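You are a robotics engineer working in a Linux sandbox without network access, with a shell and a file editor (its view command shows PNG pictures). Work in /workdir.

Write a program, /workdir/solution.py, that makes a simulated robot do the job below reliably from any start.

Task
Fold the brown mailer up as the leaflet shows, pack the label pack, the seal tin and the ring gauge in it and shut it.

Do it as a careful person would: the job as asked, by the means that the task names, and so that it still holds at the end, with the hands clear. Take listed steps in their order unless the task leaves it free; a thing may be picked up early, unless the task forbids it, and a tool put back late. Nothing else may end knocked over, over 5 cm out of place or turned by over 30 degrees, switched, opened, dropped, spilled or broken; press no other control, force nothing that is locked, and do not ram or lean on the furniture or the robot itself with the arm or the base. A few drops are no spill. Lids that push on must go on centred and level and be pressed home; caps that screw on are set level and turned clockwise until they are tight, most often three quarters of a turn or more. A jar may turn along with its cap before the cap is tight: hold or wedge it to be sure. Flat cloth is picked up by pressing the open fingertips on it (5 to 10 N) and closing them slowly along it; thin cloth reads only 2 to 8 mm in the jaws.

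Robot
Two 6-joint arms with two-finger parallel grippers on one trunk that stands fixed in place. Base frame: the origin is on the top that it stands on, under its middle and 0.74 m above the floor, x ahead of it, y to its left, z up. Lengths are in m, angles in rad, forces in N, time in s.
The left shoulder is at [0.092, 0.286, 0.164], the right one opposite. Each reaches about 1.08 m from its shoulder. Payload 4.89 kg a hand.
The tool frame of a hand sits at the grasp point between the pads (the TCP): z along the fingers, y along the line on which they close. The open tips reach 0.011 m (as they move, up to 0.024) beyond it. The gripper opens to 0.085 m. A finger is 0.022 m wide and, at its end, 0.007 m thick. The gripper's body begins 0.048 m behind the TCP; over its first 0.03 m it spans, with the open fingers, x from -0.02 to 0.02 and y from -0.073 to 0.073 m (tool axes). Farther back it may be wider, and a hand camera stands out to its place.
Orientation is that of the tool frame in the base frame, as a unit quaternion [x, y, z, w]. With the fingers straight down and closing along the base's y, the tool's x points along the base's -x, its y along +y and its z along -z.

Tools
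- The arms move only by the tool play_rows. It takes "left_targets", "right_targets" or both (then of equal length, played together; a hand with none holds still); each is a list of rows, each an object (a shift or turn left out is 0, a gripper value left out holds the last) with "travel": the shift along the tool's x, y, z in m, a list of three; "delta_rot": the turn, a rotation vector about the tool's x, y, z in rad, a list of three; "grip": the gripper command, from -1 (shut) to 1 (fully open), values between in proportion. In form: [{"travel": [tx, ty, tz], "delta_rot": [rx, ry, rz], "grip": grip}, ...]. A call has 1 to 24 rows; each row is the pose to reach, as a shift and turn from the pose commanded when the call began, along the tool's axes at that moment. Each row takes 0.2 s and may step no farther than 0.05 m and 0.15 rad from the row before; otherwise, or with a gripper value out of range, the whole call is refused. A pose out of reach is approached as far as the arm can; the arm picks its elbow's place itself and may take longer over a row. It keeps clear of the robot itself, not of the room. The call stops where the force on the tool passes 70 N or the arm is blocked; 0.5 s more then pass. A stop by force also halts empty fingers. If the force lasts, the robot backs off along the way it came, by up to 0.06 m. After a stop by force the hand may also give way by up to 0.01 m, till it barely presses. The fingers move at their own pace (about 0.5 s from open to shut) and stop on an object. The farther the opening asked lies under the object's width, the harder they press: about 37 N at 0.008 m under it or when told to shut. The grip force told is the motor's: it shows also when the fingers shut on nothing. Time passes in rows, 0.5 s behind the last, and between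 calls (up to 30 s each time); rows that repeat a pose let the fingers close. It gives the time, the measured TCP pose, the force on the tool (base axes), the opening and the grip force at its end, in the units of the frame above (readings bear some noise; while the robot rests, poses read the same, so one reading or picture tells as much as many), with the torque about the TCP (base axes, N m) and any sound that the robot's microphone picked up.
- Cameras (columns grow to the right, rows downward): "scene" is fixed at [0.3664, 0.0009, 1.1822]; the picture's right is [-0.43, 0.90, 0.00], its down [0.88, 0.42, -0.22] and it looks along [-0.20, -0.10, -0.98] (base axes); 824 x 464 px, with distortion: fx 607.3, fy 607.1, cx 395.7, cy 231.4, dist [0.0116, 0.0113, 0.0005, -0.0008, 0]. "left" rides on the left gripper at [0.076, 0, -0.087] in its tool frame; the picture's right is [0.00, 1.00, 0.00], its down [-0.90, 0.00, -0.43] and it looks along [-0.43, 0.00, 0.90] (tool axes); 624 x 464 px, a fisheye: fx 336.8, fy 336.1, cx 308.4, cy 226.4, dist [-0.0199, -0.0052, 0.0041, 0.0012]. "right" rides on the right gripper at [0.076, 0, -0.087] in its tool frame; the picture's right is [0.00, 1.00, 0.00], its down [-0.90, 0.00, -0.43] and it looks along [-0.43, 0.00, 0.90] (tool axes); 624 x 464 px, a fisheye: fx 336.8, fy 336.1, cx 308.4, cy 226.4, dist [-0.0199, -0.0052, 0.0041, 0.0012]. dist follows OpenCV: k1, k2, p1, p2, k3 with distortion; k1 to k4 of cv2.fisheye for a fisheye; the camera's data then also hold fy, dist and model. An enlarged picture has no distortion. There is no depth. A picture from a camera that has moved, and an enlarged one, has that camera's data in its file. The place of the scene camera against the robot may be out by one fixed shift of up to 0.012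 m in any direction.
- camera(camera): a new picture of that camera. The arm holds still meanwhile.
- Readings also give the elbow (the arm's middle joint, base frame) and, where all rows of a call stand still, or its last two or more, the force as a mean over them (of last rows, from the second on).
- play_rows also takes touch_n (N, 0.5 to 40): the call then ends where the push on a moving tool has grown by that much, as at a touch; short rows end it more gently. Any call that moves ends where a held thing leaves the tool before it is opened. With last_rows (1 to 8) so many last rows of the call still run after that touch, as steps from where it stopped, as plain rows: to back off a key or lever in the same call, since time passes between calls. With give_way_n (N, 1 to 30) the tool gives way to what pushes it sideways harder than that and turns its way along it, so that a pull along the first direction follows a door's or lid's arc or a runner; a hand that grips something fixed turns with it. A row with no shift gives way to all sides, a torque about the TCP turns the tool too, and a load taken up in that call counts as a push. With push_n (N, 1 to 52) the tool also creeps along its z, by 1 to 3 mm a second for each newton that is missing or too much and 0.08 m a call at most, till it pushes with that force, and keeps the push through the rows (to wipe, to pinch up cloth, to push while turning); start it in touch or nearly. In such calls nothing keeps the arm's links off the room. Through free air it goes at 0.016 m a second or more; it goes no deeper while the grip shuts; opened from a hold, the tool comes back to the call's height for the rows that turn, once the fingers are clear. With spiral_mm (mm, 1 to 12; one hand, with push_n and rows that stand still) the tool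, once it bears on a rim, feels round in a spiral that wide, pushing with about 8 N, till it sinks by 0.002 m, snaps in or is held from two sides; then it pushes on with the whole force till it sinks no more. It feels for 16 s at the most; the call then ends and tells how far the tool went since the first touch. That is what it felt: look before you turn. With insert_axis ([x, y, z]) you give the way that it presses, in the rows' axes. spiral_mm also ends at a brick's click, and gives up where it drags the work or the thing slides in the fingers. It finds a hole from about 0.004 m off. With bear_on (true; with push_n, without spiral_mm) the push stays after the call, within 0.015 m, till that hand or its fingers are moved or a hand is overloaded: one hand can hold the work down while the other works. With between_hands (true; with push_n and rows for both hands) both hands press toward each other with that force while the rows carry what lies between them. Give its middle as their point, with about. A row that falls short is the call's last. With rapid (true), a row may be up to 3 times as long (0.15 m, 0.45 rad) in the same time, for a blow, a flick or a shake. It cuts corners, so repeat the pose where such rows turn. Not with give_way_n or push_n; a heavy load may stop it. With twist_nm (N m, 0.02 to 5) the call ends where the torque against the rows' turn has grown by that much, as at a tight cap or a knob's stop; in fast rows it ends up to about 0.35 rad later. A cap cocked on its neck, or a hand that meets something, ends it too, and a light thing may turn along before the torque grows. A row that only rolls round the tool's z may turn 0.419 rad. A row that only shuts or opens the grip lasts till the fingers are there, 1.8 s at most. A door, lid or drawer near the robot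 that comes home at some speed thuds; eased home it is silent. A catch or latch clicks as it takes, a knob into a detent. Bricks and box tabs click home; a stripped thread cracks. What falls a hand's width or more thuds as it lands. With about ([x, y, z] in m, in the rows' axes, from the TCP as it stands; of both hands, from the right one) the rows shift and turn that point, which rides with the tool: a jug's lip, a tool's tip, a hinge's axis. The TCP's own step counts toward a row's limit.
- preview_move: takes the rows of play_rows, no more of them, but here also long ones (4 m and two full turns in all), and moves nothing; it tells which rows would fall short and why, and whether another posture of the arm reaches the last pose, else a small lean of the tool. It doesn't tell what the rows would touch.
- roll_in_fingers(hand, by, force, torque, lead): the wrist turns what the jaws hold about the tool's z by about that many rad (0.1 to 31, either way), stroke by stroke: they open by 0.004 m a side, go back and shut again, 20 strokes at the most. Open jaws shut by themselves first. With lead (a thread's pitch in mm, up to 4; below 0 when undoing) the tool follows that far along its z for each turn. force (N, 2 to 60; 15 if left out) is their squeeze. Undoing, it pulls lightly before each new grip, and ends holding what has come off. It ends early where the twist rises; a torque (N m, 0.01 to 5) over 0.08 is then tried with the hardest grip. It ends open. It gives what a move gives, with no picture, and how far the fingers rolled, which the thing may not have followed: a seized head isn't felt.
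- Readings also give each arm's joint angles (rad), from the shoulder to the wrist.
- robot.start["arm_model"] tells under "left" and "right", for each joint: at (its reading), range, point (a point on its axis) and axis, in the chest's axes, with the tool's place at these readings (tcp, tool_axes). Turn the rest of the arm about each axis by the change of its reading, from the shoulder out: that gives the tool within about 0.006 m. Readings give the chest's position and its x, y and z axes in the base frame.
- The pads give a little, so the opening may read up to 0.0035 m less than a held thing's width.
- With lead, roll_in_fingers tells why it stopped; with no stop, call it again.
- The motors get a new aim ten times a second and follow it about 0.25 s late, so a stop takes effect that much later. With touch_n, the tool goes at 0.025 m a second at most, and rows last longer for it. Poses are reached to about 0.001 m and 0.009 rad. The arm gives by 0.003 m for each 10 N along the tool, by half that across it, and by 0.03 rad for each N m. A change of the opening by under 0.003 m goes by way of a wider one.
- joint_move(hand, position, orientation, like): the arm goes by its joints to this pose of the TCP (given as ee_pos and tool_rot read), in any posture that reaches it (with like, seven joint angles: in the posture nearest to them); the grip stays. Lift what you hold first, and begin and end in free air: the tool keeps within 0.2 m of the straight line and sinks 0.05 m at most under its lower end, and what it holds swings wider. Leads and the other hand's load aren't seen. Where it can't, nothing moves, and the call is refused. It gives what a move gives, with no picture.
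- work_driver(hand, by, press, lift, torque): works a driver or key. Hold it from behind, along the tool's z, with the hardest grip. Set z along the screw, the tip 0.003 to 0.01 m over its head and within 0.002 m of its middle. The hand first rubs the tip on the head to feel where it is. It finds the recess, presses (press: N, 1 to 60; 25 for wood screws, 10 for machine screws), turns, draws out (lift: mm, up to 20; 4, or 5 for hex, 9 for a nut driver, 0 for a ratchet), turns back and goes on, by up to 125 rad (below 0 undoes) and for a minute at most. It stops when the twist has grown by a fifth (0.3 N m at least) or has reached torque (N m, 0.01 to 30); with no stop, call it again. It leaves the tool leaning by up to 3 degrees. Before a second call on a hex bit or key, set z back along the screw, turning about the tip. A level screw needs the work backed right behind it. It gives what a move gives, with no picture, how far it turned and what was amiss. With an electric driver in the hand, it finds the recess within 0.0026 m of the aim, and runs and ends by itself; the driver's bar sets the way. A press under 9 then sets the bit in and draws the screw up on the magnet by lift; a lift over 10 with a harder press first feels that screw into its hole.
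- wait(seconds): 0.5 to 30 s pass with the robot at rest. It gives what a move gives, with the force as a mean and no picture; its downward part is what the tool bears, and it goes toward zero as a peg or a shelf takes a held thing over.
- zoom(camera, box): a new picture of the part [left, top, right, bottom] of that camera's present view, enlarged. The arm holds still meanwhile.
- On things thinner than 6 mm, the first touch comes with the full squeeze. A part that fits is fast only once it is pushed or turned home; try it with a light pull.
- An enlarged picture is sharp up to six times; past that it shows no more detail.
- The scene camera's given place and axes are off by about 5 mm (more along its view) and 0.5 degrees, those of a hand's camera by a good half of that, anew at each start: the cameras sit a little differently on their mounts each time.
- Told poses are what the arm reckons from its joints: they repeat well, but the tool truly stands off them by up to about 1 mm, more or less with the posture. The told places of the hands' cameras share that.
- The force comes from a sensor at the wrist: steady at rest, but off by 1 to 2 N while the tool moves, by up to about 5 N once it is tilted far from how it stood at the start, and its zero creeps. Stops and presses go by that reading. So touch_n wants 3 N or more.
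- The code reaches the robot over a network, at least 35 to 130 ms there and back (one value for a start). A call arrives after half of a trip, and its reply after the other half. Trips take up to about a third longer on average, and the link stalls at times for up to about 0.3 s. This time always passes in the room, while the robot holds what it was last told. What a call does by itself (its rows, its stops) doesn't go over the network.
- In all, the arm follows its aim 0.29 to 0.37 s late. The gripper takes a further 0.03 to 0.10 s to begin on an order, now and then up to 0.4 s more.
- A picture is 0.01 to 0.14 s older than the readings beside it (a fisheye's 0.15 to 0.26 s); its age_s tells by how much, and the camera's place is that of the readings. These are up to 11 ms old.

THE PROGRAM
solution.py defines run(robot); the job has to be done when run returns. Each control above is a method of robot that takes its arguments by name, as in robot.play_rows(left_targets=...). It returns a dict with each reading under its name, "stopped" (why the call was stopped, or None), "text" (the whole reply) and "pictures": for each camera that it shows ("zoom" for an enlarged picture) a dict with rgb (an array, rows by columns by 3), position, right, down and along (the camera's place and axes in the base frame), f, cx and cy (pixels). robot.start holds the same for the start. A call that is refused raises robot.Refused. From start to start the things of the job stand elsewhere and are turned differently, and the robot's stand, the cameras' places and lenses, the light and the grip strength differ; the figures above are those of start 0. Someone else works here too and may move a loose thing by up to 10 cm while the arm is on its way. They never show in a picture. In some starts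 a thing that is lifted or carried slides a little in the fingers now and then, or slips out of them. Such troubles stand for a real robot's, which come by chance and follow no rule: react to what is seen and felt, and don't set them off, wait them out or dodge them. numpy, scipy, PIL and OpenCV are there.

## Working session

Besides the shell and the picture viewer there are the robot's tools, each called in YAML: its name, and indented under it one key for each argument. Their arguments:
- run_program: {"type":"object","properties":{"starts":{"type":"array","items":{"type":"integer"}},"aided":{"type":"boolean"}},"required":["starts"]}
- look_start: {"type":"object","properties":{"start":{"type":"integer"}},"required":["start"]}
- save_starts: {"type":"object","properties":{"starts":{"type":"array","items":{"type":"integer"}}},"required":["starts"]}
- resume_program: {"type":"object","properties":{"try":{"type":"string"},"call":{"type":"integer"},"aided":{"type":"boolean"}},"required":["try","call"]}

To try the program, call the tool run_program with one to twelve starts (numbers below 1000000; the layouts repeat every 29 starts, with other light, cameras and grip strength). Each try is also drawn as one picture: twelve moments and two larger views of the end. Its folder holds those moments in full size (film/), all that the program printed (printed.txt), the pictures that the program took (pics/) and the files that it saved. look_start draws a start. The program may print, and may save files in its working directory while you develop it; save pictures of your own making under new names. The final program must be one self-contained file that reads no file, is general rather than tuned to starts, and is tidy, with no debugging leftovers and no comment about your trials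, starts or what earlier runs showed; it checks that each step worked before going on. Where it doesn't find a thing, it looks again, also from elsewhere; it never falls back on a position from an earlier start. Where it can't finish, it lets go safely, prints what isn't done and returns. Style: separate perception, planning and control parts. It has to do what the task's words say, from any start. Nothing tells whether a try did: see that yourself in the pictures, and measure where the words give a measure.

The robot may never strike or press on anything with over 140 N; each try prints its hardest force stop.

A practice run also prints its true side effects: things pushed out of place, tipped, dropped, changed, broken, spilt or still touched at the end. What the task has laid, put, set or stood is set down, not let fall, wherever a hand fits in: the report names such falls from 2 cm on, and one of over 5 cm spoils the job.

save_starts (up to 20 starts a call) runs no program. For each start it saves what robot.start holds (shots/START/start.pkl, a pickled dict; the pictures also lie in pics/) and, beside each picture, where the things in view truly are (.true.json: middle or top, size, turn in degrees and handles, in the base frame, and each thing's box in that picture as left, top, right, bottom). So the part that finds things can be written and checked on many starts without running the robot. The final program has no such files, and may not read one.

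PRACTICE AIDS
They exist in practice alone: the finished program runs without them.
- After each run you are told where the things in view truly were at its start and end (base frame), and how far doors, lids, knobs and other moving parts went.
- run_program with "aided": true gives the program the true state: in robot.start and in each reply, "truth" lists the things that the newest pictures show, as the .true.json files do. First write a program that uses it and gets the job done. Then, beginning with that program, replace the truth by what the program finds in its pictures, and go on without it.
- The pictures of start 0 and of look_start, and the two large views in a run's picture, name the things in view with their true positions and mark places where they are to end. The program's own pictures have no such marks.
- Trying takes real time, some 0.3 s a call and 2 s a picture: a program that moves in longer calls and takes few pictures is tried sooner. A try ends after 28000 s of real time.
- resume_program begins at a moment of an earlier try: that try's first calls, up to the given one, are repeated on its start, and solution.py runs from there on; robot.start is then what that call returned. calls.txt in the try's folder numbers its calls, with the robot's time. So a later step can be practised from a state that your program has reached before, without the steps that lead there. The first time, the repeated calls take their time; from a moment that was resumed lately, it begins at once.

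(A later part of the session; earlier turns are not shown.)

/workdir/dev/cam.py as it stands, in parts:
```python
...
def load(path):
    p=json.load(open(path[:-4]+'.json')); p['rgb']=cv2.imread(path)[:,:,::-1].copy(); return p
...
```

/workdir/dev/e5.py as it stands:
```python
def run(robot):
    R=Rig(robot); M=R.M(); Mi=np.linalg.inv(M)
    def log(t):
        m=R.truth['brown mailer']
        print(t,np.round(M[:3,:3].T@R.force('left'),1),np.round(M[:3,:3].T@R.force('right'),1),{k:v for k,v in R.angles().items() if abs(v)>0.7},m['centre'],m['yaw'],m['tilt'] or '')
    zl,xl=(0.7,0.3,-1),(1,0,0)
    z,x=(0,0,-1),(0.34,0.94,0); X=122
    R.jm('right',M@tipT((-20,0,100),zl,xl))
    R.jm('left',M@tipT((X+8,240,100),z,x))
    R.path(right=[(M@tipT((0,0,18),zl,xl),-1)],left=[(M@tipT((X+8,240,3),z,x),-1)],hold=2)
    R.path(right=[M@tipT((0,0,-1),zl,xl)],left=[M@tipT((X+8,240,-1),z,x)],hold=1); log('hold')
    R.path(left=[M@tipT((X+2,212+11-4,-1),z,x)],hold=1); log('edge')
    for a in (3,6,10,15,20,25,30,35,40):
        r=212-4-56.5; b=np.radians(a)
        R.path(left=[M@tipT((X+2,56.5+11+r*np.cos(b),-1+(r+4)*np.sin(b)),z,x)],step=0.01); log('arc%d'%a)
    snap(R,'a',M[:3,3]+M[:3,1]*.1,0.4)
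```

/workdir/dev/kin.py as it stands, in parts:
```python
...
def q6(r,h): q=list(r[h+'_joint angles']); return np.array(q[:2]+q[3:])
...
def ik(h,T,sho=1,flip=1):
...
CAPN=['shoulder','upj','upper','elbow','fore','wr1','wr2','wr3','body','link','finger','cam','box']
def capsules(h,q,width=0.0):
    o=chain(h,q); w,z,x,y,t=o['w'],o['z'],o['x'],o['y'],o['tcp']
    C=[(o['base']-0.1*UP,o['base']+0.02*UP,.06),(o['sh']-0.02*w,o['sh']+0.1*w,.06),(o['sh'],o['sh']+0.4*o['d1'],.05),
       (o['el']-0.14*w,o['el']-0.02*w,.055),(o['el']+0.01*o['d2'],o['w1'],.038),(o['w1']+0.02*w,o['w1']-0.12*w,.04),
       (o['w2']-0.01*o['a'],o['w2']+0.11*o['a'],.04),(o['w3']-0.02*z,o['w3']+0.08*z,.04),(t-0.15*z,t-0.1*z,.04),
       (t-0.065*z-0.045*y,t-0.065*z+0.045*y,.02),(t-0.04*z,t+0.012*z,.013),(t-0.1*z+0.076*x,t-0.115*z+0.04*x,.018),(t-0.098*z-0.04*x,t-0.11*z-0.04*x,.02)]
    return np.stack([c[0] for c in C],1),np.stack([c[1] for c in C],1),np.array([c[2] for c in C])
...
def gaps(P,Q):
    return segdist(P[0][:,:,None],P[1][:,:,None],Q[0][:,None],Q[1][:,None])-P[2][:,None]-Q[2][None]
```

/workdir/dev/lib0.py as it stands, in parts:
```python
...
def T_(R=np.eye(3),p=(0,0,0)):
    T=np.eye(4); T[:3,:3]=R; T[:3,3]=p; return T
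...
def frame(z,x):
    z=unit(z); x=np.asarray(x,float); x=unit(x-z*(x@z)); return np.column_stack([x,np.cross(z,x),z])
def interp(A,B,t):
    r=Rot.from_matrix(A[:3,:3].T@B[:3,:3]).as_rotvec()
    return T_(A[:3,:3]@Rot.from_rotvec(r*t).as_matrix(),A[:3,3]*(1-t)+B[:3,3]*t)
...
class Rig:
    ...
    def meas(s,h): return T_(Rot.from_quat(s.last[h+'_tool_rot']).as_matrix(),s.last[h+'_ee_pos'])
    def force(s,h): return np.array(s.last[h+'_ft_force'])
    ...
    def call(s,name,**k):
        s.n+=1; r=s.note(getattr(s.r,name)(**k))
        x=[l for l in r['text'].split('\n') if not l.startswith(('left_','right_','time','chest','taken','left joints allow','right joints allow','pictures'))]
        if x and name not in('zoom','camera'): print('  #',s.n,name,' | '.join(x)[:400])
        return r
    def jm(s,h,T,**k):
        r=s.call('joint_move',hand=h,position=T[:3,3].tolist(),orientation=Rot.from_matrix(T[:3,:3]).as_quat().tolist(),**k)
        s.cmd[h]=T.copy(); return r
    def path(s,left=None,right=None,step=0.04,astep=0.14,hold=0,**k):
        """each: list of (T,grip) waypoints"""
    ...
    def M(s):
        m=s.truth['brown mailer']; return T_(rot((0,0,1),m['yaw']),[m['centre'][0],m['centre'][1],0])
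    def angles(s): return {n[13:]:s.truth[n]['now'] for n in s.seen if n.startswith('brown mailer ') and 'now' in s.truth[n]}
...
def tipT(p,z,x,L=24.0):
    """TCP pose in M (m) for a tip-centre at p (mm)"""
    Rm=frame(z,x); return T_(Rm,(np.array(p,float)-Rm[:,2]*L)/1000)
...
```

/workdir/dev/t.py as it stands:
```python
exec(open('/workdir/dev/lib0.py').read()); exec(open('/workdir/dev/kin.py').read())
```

View /workdir/view/a.png

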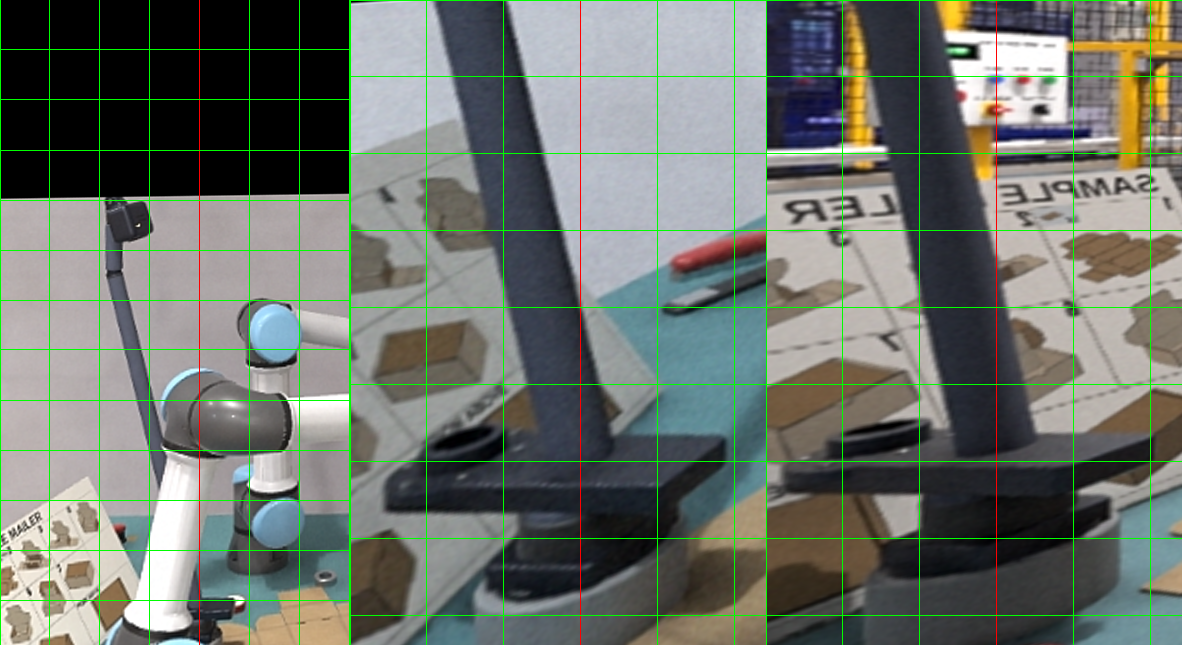

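```bash
cd /workdir; cat >> dev/kin.py <<'E'
MAST=(np.array([[[0,0,-0.02],[-0.07,0,0.095],[-0.003,0,0.1],[-0.068,0,0.4]]]),np.array([[[0,0,0.03],[0.045,0,0.095],[-0.068,0,0.4],[-0.17,0,0.76]]]),np.array([0.05,0.03,0.02,0.02]))
SELF=np.array([[j>=i+4 and i<5 for j in range(13)] for i in range(13)])
E
cat > dev/e7.py <<'E'
def run(robot):
    R=Rig(robot); rng=np.random.default_rng(0); out=[]
    R.path(left=[(None,-1)],right=[(None,-1)],hold=3)
    def probe(n,kind):
        q0=q6(R.last,'left'); A=R.cmd['left']; qr=q6(R.last,'right'); CR=capsules('right',qr); k=0
        while k<n:
            t=rng.uniform(0,1.1); az=rng.uniform(0,6.28); z=(np.sin(t)*np.cos(az),np.sin(t)*np.sin(az),-np.cos(t)); a=rng.uniform(0,6.28)
            p=[rng.uniform(-0.05,0.35),rng.uniform(-0.15,0.33),rng.uniform(0.02,0.25)] if kind=='self' else R.cmd['right'][:3,3]+rng.uniform([-.1,-.1,-.02],[.1,.1,.1])
            B=T_(frame(z,(np.cos(a),np.sin(a),0)),p); D=np.linalg.inv(A)@B; rv=Rot.from_matrix(D[:3,:3]).as_rotvec()
            ts=np.linspace(0,1,61)[1:]; Ts=np.tile(np.eye(4),(60,1,1)); Ts[:,:3,:3]=Rot.from_rotvec(ts[:,None]*rv).as_matrix(); Ts[:,:3,3]=ts[:,None]*D[:3,3]
            q,m=ik('left',A@Ts)
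            good=np.cumprod((m>0.03)&(abs(np.diff(np.vstack([q0,q]),axis=0)).max(1)<0.3)).astype(bool)
            if good.sum()<10: continue
            C=capsules('left',q[good]); g=np.minimum(np.where(SELF,gaps(C,C),1).min((1,2)),gaps(C,MAST).min((1,2))); g2=gaps(C,CR).min((1,2))
            if kind=='self' and (g.min()>0.04 or g2.min()<0.08): continue
            if kind!='self' and (g2.min()>0.03 or g.min()<0.06): continue
            g=np.minimum(g,g2); i0=np.argmax(g<0.08); i1=min(np.argmax(g<-0.03) if g.min()<-0.03 else len(g)-1,len(g)-1)
            tt=np.linspace(ts[i0],ts[i1],24)
            r=robot.preview_move(left_targets=[{'travel':(D[:3,3]*t).tolist(),'delta_rot':(rv*t).tolist()} for t in tt])
            out.append(dict(kind=kind,qr=qr.tolist(),q=ik('left',np.array([interp(A,B,t) for t in tt]))[0].tolist(),text=r['text'])); k+=1
    R.jm('left',T_(frame((0,0,-1),(-1,0,0)),(0.33,0.15,0.2)))
    probe(150,'self')
    for z,x in(((0,0.5,-1),(-1,0,0)),((-0.5,0.3,-1),(0,1,0))):
        R.jm('left',T_(frame((0,-0.3,-1),(-1,0,0)),(0.35,0.25,0.2)))
        R.jm('right',T_(frame(z,x),(0.3,0,0.06))); probe(60,'two')
    json.dump(out,open('probe.json','w'))
    for o in out[:3]: print(o['text'])
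E
dev/b dev/lib0.py dev/kin.py dev/e7.py
```

```text
(no output)
```

run_program:
  starts: [25]

```text
start 25: the program ran to its end; ended at 33 s after 276 calls; force stops 0; side effects: none; picture: runs/016_start25/film.png
truly, at the start (base frame, m): brown mailer middle [0.251, -0.017, 0.002], turned 69.0 degrees; label pack middle [0.251, -0.439, 0.008], turned 82.0 degrees; brown mailer inside top [0.248, -0.016, 0.003], turned 69.0 degrees; seal tin middle [0.168, 0.269, 0.008], turned -92.0 degrees; ring gauge middle [0.259, 0.265, 0.008], turned -96.0 degrees
truly, at the end (base frame, m): brown mailer middle [0.251, -0.017, 0.002], turned 69.0 degrees; label pack middle [0.251, -0.439, 0.008], turned 82.0 degrees; brown mailer inside top [0.248, -0.016, 0.003], turned 69.0 degrees; seal tin middle [0.168, 0.269, 0.008], turned -92.0 degrees; ring gauge middle [0.259, 0.265, 0.008], turned -96.0 degrees; brown mailer front wall middle [0.335, -0.049, 0.002], turned to 0.0 degrees (shut 90.0, open 0.0); brown mailer right front ear middle [0.375, 0.058, 0.002], turned to -0.0 degrees (shut 90.0, open 0.0); brown mailer right outer wall middle [0.297, 0.101, 0.002], turned to -0.0 degrees (shut 90.0, open 0.0); brown mailer back wall middle [0.167, 0.015, 0.002], turned to -0.0 degrees (shut 90.0, open 0.0); brown mailer right wall top middle [0.31, 0.136, 0.002], turned to 0.0 degrees (shut 90.0, open 0.0); brown mailer right back ear middle [0.21, 0.122, 0.002], turned to 0.0 degrees (shut 90.0, open 0.0); brown mailer left front ear middle [0.293, -0.156, 0.002], turned to -0.0 degrees (shut 90.0, open 0.0); brown mailer left outer wall middle [0.206, -0.136, 0.002], turned to -0.0 degrees (shut 90.0, open 0.0); brown mailer right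 inner wall middle [0.323, 0.17, 0.002], turned to 0.0 degrees (shut 90.0, open 0.0); brown mailer left back ear middle [0.127, -0.093, 0.002], turned to 0.0 degrees (shut 90.0, open 0.0); brown mailer left wall top middle [0.193, -0.17, 0.002], turned to 0.0 degrees (shut 90.0, open 0.0)
truly, parts that move: brown mailer right inner wall turns from 90 (shut) to 0 (open) degrees: 0 at the start, 0 to 0 on the way, 0 at the end; brown mailer right wall top turns from 90 (shut) to 0 (open) degrees: 0 at the start, 0 to 0 on the way, 0 at the end; brown mailer right outer wall turns from 90 (shut) to 0 (open) degrees: -0 at the start, -0 to -0 on the way, -0 at the end; brown mailer right front ear turns from 90 (shut) to 0 (open) degrees: -0 at the start, -0 to -0 on the way, -0 at the end; brown mailer right back ear turns from 90 (shut) to 0 (open) degrees: 0 at the start, 0 to 0 on the way, 0 at the end; brown mailer front wall turns from 90 (shut) to 0 (open) degrees: 0 at the start, 0 to 0 on the way, 0 at the end; brown mailer right lid wing turns from 90 (shut) to 0 (open) degrees: 0 at the start, 0 to 0 on the way, 0 at the end; brown mailer back wall turns from 90 (shut) to 0 (open) degrees: -0 at the start, -0 to -0 on the way, -0 at the end
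every row is in reach
left hand would fall short: row 15, 16, 17, 18, 19, 20, 21, 22, 23, 24 (row 15: the arm would meet the robot's body; short by 0.004 m and 0.035 rad; no clear posture reaches the last pose from here; it does with the tool turned by [0.14, -0.192, 0.122] rad about the base axes)
left hand would fall short: row 11, 12, 13, 14, 15, 16, 17, 18, 19, 20, 21, 22, 23, 24 (row 11: the arm would meet the robot's body; short by 0.008 m and 0.035 rad; no clear posture reaches the last pose from here; it does with the tool turned by [0.0, -0.524, 0.035] rad about the base axes)
```

```bash
cd /workdir; cat > dev/an7.py <<'E'
exec(open('dev/t.py').read())
import re,collections
P=json.load(open('runs/016_start25/probe.json'))
names=CAPN; G=[];lab=[]
allp=[('S',i,j) for i in range(13) for j in range(13) if SELF[i,j]]+[('M',i,j) for i in range(13) for j in range(4)]+[('T',i,j) for i in range(13) for j in range(13)]
why=collections.Counter(); free=[];hit=[]
for o in P:
    C=capsules('left',np.array(o['q'])); CR=capsules('right',o['qr'])
    g=np.hstack([gaps(C,C)[:,SELF],gaps(C,MAST).reshape(24,-1),gaps(C,CR).reshape(24,-1)])
    m=re.search(r'\(row (\d+): ([^;]*);',o['text'])
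    if m:
        k=int(m.group(1))-1; why[m.group(2)]+=1; free+=list(g[:k]); hit.append(g[k])
    else: free+=list(g)
print(why); free=np.array(free); hit=np.array(hit); fm=free.min(0)
# explain hits by pair where the gap is below the least free gap
ex=collections.defaultdict(list); un=[]
for g in hit:
    c=np.where((g<fm+0.003)&(g<0.08))[0]
    if len(c)==0: un.append((allp[g.argmin()],round(g.min(),3))); continue
    i=c[g[c].argmin()]; ex[i].append(g[i])
for i,v in sorted(ex.items()):
    k,a,b=allp[i]; print(k,names[a],names[b] if k!='M' else b,'least free %.0f'%(fm[i]*1e3),'hits',np.sort(np.round(np.array(v)*1e3)).astype(int))
print(un)
E
python3 dev/an7.py
```

```text
Counter({"the arm would meet the robot's body": 93, 'the arm would meet the other arm': 32})
S shoulder wr1 least free 27 hits [24 30]
S shoulder cam least free 34 hits [31 32]
S upj wr2 least free 37 hits [39 39]
S upj link least free 13 hits [ 9 13 14 14 15 15 16]
S upj finger least free 12 hits [ 7  8 10 11 12 13 13 14]
S upj cam least free 8 hits [4 8]
S upj box least free 25 hits [19 22 24 25 27]
S upper body least free 48 hits [50]
S upper link least free 31 hits [28 30 31 34]
S upper finger least free 34 hits [27 31 32 34 35 35]
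S upper cam least free 31 hits [27 29 29 30 32 32 33 33]
M wr2 2 least free -9 hits [-18 -14]
M wr2 3 least free -4 hits [-8 -3]
M wr3 2 least free -7 hits [-12  -9  -7  -6  -5]
M wr3 3 least free -7 hits [-11]
M link 1 least free -24 hits [-28]
M link 2 least free -3 hits [-7 -5 -4 -2]
M finger 2 least free 5 hits [0]
M cam 2 least free -5 hits [-9 -4 -2]
M box 2 least free -5 hits [-10 -10]
T wr2 wr2 least free -6 hits [-14]
T wr2 wr3 least free -6 hits [-17]
T wr3 wr2 least free -7 hits [-13 -13 -12  -7]
T wr3 wr3 least free -2 hits [-6]
T body wr2 least free 0 hits [-3 -3  0  2  2]
T body wr3 least free -13 hits [-21 -18 -14]
T link wr2 least free 15 hits [17]
T finger body least free -28 hits [-27]
T finger cam least free -28 hits [-28 -27]
T finger box least free -4 hits [-9]
T cam wr2 least free 1 hits [-4  2]
T box wr2 least free 3 hits [-4 -2  2]
[(('S', 0, 5), np.float64(0.034)), (('S', 0, 5), np.float64(0.036)), (('M', 9, 1), np.float64(-0.009)), (('S', 0, 5), np.float64(0.032)), (('S', 0, 5), np.float64(0.035)), (('S', 0, 5), np.float64(0.033)), (('S', 0, 5), np.float64(0.034)), (('S', 1, 9), np.float64(0.024)), (('M', 7, 2), np.float64(-0.003)), (('S', 0, 5), np.float64(0.039)), (('S', 1, 11), np.float64(0.026)), (('S', 0, 5), np.float64(0.034)), (('M', 11, 2), np.float64(-0.0)), (('S', 1, 9), np.float64(0.021)), (('S', 1, 11), np.float64(0.015)), (('S', 0, 5), np.float64(0.031)), (('S', 0, 5), np.float64(0.032)), (('S', 1, 9), np.float64(0.023)), (('S', 0, 5), np.float64(0.033)), (('S', 0, 5), np.float64(0.035)), (('S', 2, 6), np.float64(0.04)), (('M', 9, 1), np.float64(-0.001)), (('M', 11, 2), np.float64(-0.001)), (('S', 0, 5), np.float64(0.034)), (('S', 0, 5), np.float64(0.031)), (('T', 11, 7), np.float64(-0.021)), (('T', 11, 7), np.float64(0.002)), (('T',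 11, 7), np.float64(-0.0)), (('T', 10, 11), np.float64(-0.015)), (('T', 10, 11), np.float64(-0.02)), (('T', 9, 11), np.float64(-0.013)), (('T', 10, 11), np.float64(-0.02))]
```

```bash
cd /workdir
sed -i 's/zl,xl=(0.7,0.3,-1),(1,0,0)/zl,xl=(0,0.5,-1),(0,-1,0)/' dev/e5.py; dev/b dev/lib0.py dev/e5.py
```

```text
(no output)
```

run_program:
  starts: [27]
  aided: true

```text
start 27: the program ran to its end; ended at 20 s after 15 calls; force stops 1, the hardest at 70 N; side effects: sample mailer is still touched; picture: runs/017_start27/film.png
truly, at the start (base frame, m): brown mailer middle [0.238, -0.062, 0.002], turned 64.0 degrees; label pack middle [0.257, -0.312, 0.008], turned 154.0 degrees; brown mailer inside top [0.235, -0.06, 0.003], turned 64.0 degrees; seal tin middle [0.176, 0.236, 0.008], turned 81.0 degrees; ring gauge middle [0.026, 0.187, 0.008], turned 172.0 degrees; brown mailer right inner wall middle [0.327, 0.118, 0.002], turned to 0.0 degrees (shut 90.0, open 0.0); brown mailer right wall top middle [0.311, 0.085, 0.002], turned to 0.0 degrees (shut 90.0, open 0.0); brown mailer right front ear middle [0.368, 0.002, 0.002], turned to -0.0 degrees (shut 90.0, open 0.0); brown mailer right outer wall middle [0.294, 0.052, 0.002], turned to -0.0 degrees (shut 90.0, open 0.0); brown mailer right back ear middle [0.209, 0.081, 0.002], turned to 0.0 degrees (shut 90.0, open 0.0); brown mailer front wall middle [0.319, -0.101, 0.002], turned to 0.0 degrees (shut 90.0, open 0.0)
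truly, at the end (base frame, m): brown mailer middle [0.238, -0.062, 0.002], turned 64.0 degrees; label pack middle [0.257, -0.312, 0.008], turned 154.0 degrees; brown mailer inside top [0.235, -0.06, 0.003], turned 64.0 degrees; seal tin middle [0.176, 0.236, 0.008], turned 81.0 degrees; ring gauge middle [0.026, 0.187, 0.008], turned 172.0 degrees; brown mailer front wall middle [0.319, -0.101, 0.002], turned to 0.0 degrees (shut 90.0, open 0.0); brown mailer back wall middle [0.157, -0.022, 0.002], turned to -0.0 degrees (shut 90.0, open 0.0); brown mailer right lid wing middle [0.125, 0.113, 0.002], turned to 0.0 degrees (shut 90.0, open 0.0); brown mailer left outer wall middle [0.182, -0.176, 0.002], turned to 0.0 degrees (shut 90.0, open 0.0); brown mailer right outer wall middle [0.294, 0.052, 0.002], turned to 0.0 degrees (shut 90.0, open 0.0); brown mailer left front ear middle [0.267, -0.204, 0.002], turned to 0.0 degrees (shut 90.0, open 0.0); brown mailer right front ear middle [0.369, 0.002, 0.002], turned to 0.0 degrees (shut 90.0, open 0.0); brown mailer right back ear middle [0.21, 0.081, 0.002], turned to 0.0 degrees (shut 90.0, open 0.0); brown mailer left back ear middle [0.108, -0.126, 0.002], turned to 0.0 degrees (shut 90.0, open 0.0); brown mailer left wall top middle [0.166, -0.209, 0.002], turned to -0.0 degrees (shut 90.0, open 0.0); brown mailer right wall top middle [0.311, 0.085, 0.002], turned to -0.0 degrees (shut 90.0, open 0.0)
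truly, parts that move: brown mailer right inner wall turns from 90 (shut) to 0 (open) degrees: 0 at the start, 0 to 0 on the way, 0 at the end; brown mailer right wall top turns from 90 (shut) to 0 (open) degrees: 0 at the start, 0 to 0 on the way, -0 at the end; brown mailer right front ear turns from 90 (shut) to 0 (open) degrees: -0 at the start, -0 to -0 on the way, 0 at the end; brown mailer right outer wall turns from 90 (shut) to 0 (open) degrees: -0 at the start, -0 to -0 on the way, 0 at the end; brown mailer right back ear turns from 90 (shut) to 0 (open) degrees: 0 at the start, 0 to 0 on the way, 0 at the end; brown mailer front wall turns from 90 (shut) to 0 (open) degrees: 0 at the start, 0 to 0 on the way, 0 at the end; brown mailer back wall turns from 90 (shut) to 0 (open) degrees: -0 at the start, -0 to -0 on the way, -0 at the end; brown mailer left outer wall turns from 90 (shut) to 0 (open) degrees: -0 at the start, -0 to -0 on the way, 0 at the end
hold [0.5 1.  3.3] [-5.6  4.3 28.4] {} [0.238, -0.062, 0.002] 64.0 
  # 5 play_rows stops so far: 1, the hardest at 70 N | stopped in row 2 (left hand): the force on the tool passed its limit at 70 N (the readings are from after the stop); the commanded pose is now the measured one
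STOP 5 stopped in row 2 (left hand): the force on the tool passed its limit at 70 N (the readings are from after the 
edge [ 0.2 -0.7 -0.3] [-0.2  0.1  3.4] {} [0.238, -0.062, 0.002] 64.0 
  # 6 play_rows stops so far: 1, the hardest at 70 N
arc3 [-0.3  0.2  0. ] [-0.9 -0.1  3. ] {} [0.238, -0.062, 0.002] 64.0 
  # 7 play_rows stops so far: 1, the hardest at 70 N
arc6 [0.  0.1 0.3] [-0.9 -0.1  2.8] {} [0.238, -0.062, 0.002] 64.0 
  # 8 play_rows stops so far: 1, the hardest at 70 N
arc10 [-0.2  0.4 -0.6] [-0.9 -0.2  2.8] {} [0.238, -0.062, 0.002] 64.0 
  # 9 play_rows stops so far: 1, the hardest at 70 N
arc15 [ 0.   0.1 -0.4] [-0.8  0.1  2.8] {} [0.238, -0.062, 0.002] 64.0 
  # 10 play_rows stops so far: 1, the hardest at 70 N
arc20 [-0.1  0.4  0. ] [-1.  -0.2  2.8] {} [0.238, -0.062, 0.002] 64.0 
  # 11 play_rows stops so far: 1, the hardest at 70 N
arc25 [-0.1  0.5 -0.4] [-1.  -0.   2.6] {} [0.238, -0.062, 0.002] 64.0 
  # 12 play_rows stops so far: 1, the hardest at 70 N
arc30 [-0.3  0.4 -0.1] [-0.8 -0.   2.4] {} [0.238, -0.062, 0.002] 64.0 
  # 13 play_rows stops so far: 1, the hardest at 70 N
arc35 [ 0.1  0.5 -0.1] [-1.  -0.3  2.5] {} [0.238, -0.062, 0.002] 64.0 
  # 14 play_rows stops so far: 1, the hardest at 70 N
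arc40 [-0.   0.5 -0.1] [-0.9 -0.2  2.3] {} [0.238, -0.062, 0.002] 64.0
```

```bash
cd /workdir; d=$(ls -d runs/* | tail -1); cp $d/pics/*zoom.png view/a.png
```

```text
(no output)
```

View /workdir/view/a.png

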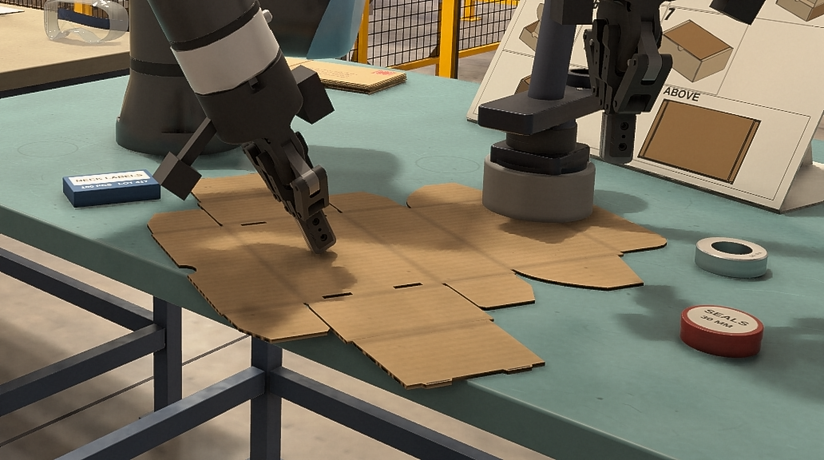

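```bash
cd /workdir; sed -i "s/'right joints allow','pictures')/'right joints allow','pictures','stops so far')/" dev/lib0.py; cat > dev/e6.py <<'E'
def run(robot):
    R=Rig(robot); M=R.M(); Mi=np.linalg.inv(M)
    def log(t):
        m=R.truth['brown mailer']
        print(t,np.round((Mi@R.meas('right'))[:3,3]*1e3,1),np.round(M[:3,:3].T@R.force('right'),1),{k:v for k,v in R.angles().items() if abs(v)>0.7},m['centre'],m['yaw'],m['tilt'] or '')
    zl,xl=(0,0.2,-1),(0,-1,0)
    R.jm('right',M@tipT((0,0,100),zl,xl))
    R.path(right=[(M@tipT((0,0,18),zl,xl),-1)],hold=2)
    R.path(right=[M@tipT((0,0,1),zl,xl)],step=0.005,hold=1); log('hold')
    for y in(-5,-15,-40,-20,20):
        R.path(right=[M@tipT((0,y,1),zl,xl)],step=0.005); log('drag%d'%y)
E
dev/b dev/lib0.py dev/e6.py
```

```text
(no output)
```

run_program:
  starts: [27]
  aided: true

```text
start 27: the program ran to its end; ended at 15 s after 8 calls; force stops 0; side effects: sample mailer is still touched; picture: runs/018_start27/film.png
truly, at the start (base frame, m): brown mailer middle [0.238, -0.062, 0.002], turned 64.0 degrees; label pack middle [0.257, -0.312, 0.008], turned 154.0 degrees; brown mailer inside top [0.235, -0.06, 0.003], turned 64.0 degrees; seal tin middle [0.176, 0.236, 0.008], turned 81.0 degrees; ring gauge middle [0.026, 0.187, 0.008], turned 172.0 degrees; brown mailer right inner wall middle [0.327, 0.118, 0.002], turned to 0.0 degrees (shut 90.0, open 0.0); brown mailer right wall top middle [0.311, 0.085, 0.002], turned to 0.0 degrees (shut 90.0, open 0.0); brown mailer right front ear middle [0.368, 0.002, 0.002], turned to -0.0 degrees (shut 90.0, open 0.0); brown mailer right outer wall middle [0.294, 0.052, 0.002], turned to -0.0 degrees (shut 90.0, open 0.0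); brown mailer right back ear middle [0.209, 0.081, 0.002], turned to 0.0 degrees (shut 90.0, open 0.0); brown mailer front wall middle [0.319, -0.101, 0.002], turned to 0.0 degrees (shut 90.0, open 0.0)
truly, at the end (base frame, m): brown mailer middle [0.232, -0.051, 0.002], turned 64.0 degrees; label pack middle [0.257, -0.312, 0.008], turned 154.0 degrees; brown mailer inside top [0.229, -0.05, 0.003], turned 64.0 degrees; seal tin middle [0.176, 0.236, 0.008], turned 81.0 degrees; ring gauge middle [0.026, 0.187, 0.008], turned 172.0 degrees; brown mailer back wall middle [0.151, -0.012, 0.002], turned to 0.0 degrees (shut 90.0, open 0.0); brown mailer front wall middle [0.313, -0.091, 0.002], turned to 0.1 degrees (shut 90.0, open 0.0); brown mailer left outer wall middle [0.176, -0.165, 0.002], turned to 0.0 degrees (shut 90.0, open 0.0); brown mailer right outer wall middle [0.288, 0.062, 0.002], turned to 0.0 degrees (shut 90.0, open 0.0); brown mailer left back ear middle [0.102, -0.116, 0.002], turned to 0.0 degrees (shut 90.0, open 0.0); brown mailer left front ear middle [0.261, -0.194, 0.002], turned to 0.0 degrees (shut 90.0, open 0.0); brown mailer right back ear middle [0.204, 0.091, 0.002], turned to 0.0 degrees (shut 90.0, open 0.0); brown mailer right front ear middle [0.363, 0.013, 0.002], turned to 0.1 degrees (shut 90.0, open 0.0); brown mailer left wall top middle [0.16, -0.198, 0.002], turned to -0.0 degrees (shut 90.0, open 0.0); brown mailer right wall top middle [0.305, 0.096, 0.002], turned to 0.0 degrees (shut 90.0, open 0.0); brown mailer lid middle [0.072, 0.027, 0.002], turned to -0.0 degrees (shut 90.0, open 0.0)
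truly, parts that move: brown mailer right inner wall turns from 90 (shut) to 0 (open) degrees: 0 at the start, 0 to 0 on the way, 0 at the end; brown mailer right wall top turns from 90 (shut) to 0 (open) degrees: 0 at the start, 0 to 0 on the way, 0 at the end; brown mailer right front ear turns from 90 (shut) to 0 (open) degrees: -0 at the start, -0 to 0.1 on the way, 0.1 at the end; brown mailer right outer wall turns from 90 (shut) to 0 (open) degrees: -0 at the start, -0 to -0 on the way, 0 at the end; brown mailer right back ear turns from 90 (shut) to 0 (open) degrees: 0 at the start, 0 to 0 on the way, 0 at the end; brown mailer front wall turns from 90 (shut) to 0 (open) degrees: 0 at the start, 0 to 0.1 on the way, 0.1 at the end; brown mailer back wall turns from 90 (shut) to 0 (open) degrees: -0 at the start, -0 to -0 on the way, 0 at the end; brown mailer left outer wall turns from 90 (shut) to 0 (open) degrees: -0 at the start, -0 to 0.1 on the way, 0 at the end
hold [ 0.  -4.7 27.8] [-2.7  1.8 11.1] {} [0.238, -0.062, 0.002] 64.0 
drag-5 [ 0.3 -9.  27.9] [-1.5  5.7 11.9] {} [0.24, -0.062, 0.002] 64.0 
drag-15 [  0.3 -18.7  28. ] [-1.8  5.8 11.9] {} [0.245, -0.064, 0.002] 64.0 
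drag-40 [  0.8 -44.5  28.2] [-1.   5.6 12.1] {} [0.256, -0.067, 0.002] 64.0 
drag-20 [  0.7 -26.6  28.1] [-1.5 -4.9 11.6] {} [0.249, -0.062, 0.002] 64.0 
drag20 [ 0.9 12.5 28. ] [-1.7 -5.6 11.6] {} [0.232, -0.051, 0.002] 64.0
```

```bash
cd /workdir
python3 - <<'E'
s=open('/workdir/dev/e5.py').read()
s=s.replace("    R.path(left=[M@tipT((X+2,212+11-4,-1),z,x)],hold=1); log('edge')","""    for y in(232,225,221,218):
        R.path(left=[M@tipT((X+2,y,-0.5),z,x)],step=0.003,hold=1); log('edge%d'%y)""").replace("240,-1)","240,-0.5)").replace("in (3,6,10,15,20,25,30,35,40)","in (3,7,12,18,25,32,40)")
open('/workdir/dev/e5.py','w').write(s)
E
dev/b dev/lib0.py dev/e5.py
```

```text
(no output)
```

run_program:
  starts: [27]
  aided: true

```text
start 27: the program ran to its end; ended at 22 s after 16 calls; force stops 2, the hardest at 70 N; side effects: sample mailer is still touched; picture: runs/019_start27/film.png
truly, at the start (base frame, m): brown mailer middle [0.238, -0.062, 0.002], turned 64.0 degrees; label pack middle [0.257, -0.312, 0.008], turned 154.0 degrees; brown mailer inside top [0.235, -0.06, 0.003], turned 64.0 degrees; seal tin middle [0.176, 0.236, 0.008], turned 81.0 degrees; ring gauge middle [0.026, 0.187, 0.008], turned 172.0 degrees; brown mailer right inner wall middle [0.327, 0.118, 0.002], turned to 0.0 degrees (shut 90.0, open 0.0); brown mailer right wall top middle [0.311, 0.085, 0.002], turned to 0.0 degrees (shut 90.0, open 0.0); brown mailer right front ear middle [0.368, 0.002, 0.002], turned to -0.0 degrees (shut 90.0, open 0.0); brown mailer right outer wall middle [0.294, 0.052, 0.002], turned to -0.0 degrees (shut 90.0, open 0.0); brown mailer right back ear middle [0.209, 0.081, 0.002], turned to 0.0 degrees (shut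 90.0, open 0.0); brown mailer front wall middle [0.319, -0.101, 0.002], turned to 0.0 degrees (shut 90.0, open 0.0)
truly, at the end (base frame, m): brown mailer middle [0.241, -0.065, 0.002], turned 63.0 degrees; label pack middle [0.257, -0.312, 0.008], turned 154.0 degrees; brown mailer inside top [0.237, -0.064, 0.003], turned 63.0 degrees; seal tin middle [0.176, 0.236, 0.008], turned 81.0 degrees; ring gauge middle [0.026, 0.187, 0.008], turned 172.0 degrees; brown mailer front wall middle [0.321, -0.106, 0.002], turned to 0.0 degrees (shut 90.0, open 0.0); brown mailer back wall middle [0.16, -0.025, 0.002], turned to 0.0 degrees (shut 90.0, open 0.0); brown mailer right lid wing middle [0.129, 0.11, 0.002], turned to -0.0 degrees (shut 90.0, open 0.0); brown mailer right outer wall middle [0.298, 0.048, 0.002], turned to 0.0 degrees (shut 90.0, open 0.0); brown mailer left outer wall middle [0.184, -0.179, 0.002], turned to 0.0 degrees (shut 90.0, open 0.0); brown mailer right front ear middle [0.372, -0.002, 0.002], turned to 0.0 degrees (shut 90.0, open 0.0); brown mailer left front ear middle [0.268, -0.208, 0.002], turned to 0.0 degrees (shut 90.0, open 0.0); brown mailer right back ear middle [0.213, 0.077, 0.002], turned to 0.0 degrees (shut 90.0, open 0.0); brown mailer left back ear middle [0.11, -0.128, 0.002], turned to 0.0 degrees (shut 90.0, open 0.0); brown mailer right wall top middle [0.314, 0.081, 0.002], turned to -0.0 degrees (shut 90.0, open 0.0); brown mailer left wall top middle [0.167, -0.212, 0.002], turned to -0.0 degrees (shut 90.0, open 0.0)
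truly, parts that move: brown mailer right inner wall turns from 90 (shut) to 0 (open) degrees: 0 at the start, 0 to 0 on the way, 0 at the end; brown mailer right wall top turns from 90 (shut) to 0 (open) degrees: 0 at the start, 0 to 0 on the way, -0 at the end; brown mailer right front ear turns from 90 (shut) to 0 (open) degrees: -0 at the start, -0 to -0 on the way, 0 at the end; brown mailer right outer wall turns from 90 (shut) to 0 (open) degrees: -0 at the start, -0 to -0 on the way, 0 at the end; brown mailer right back ear turns from 90 (shut) to 0 (open) degrees: 0 at the start, 0 to 0 on the way, 0 at the end; brown mailer front wall turns from 90 (shut) to 0 (open) degrees: 0 at the start, 0 to 0 on the way, 0 at the end; brown mailer back wall turns from 90 (shut) to 0 (open) degrees: -0 at the start, -0 to -0 on the way, 0 at the end; brown mailer left outer wall turns from 90 (shut) to 0 (open) degrees: -0 at the start, -0 to -0 on the way, 0 at the end
hold [-0.2  0.7  2.2] [-5.2  4.1 27.6] {} [0.238, -0.062, 0.002] 64.0 
  # 5 play_rows stopped in row 5 (left hand): the force on the tool passed its limit at 70 N (the readings are from after the stop); the commanded pose is now the measured one
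STOP 5 stopped in row 5 (left hand): the force on the tool passed its limit at 70 N (the readings are from after the 
edge232 [-0.  -0.4  1.3] [-0.9  0.5  4.3] {} [0.238, -0.062, 0.002] 64.0 
edge225 [-0.   1.4  4.2] [-0.4  0.3  3. ] {} [0.238, -0.062, 0.002] 64.0 
  # 7 play_rows stopped in row 3 (left hand): the force on the tool passed its limit at 70 N (the readings are from after the stop); the commanded pose is now the measured one
STOP 7 stopped in row 3 (left hand): the force on the tool passed its limit at 70 N (the readings are from after the 
edge221 [ 0.3  0.1 -0.1] [-0.4  0.   1.3] {} [0.238, -0.062, 0.002] 64.0 
edge218 [0.6 1.4 4.1] [-0.7  0.1  0.5] {} [0.241, -0.065, 0.002] 63.0 
arc3 [ 0.3  0.3 -0.1] [-0.5 -0.1  0.6] {} [0.241, -0.065, 0.002] 63.0 
arc7 [-0.5  0.2 -0.5] [-0.6 -0.1  0.2] {} [0.241, -0.065, 0.002] 63.0 
arc12 [-0.4  0.3 -0.2] [-0.4  0.   0. ] {} [0.241, -0.065, 0.002] 63.0 
arc18 [ 0.1  0.4 -0.2] [-0.5  0.1  0. ] {} [0.241, -0.065, 0.002] 63.0 
arc25 [-0.1  0.4 -0.2] [-0.7  0.   0. ] {} [0.241, -0.065, 0.002] 63.0 
arc32 [ 0.   0.1 -0.5] [-0.6 -0.1  0. ] {} [0.241, -0.065, 0.002] 63.0 
arc40 [ 0.4  0.2 -0.3] [-0.8 -0.  -0.2] {} [0.241, -0.065, 0.002] 63.0
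```

```bash
cd /workdir; d=$(ls -d runs/* | tail -1); cp $d/pics/*zoom.png view/a.png
```

```text
(no output)
```

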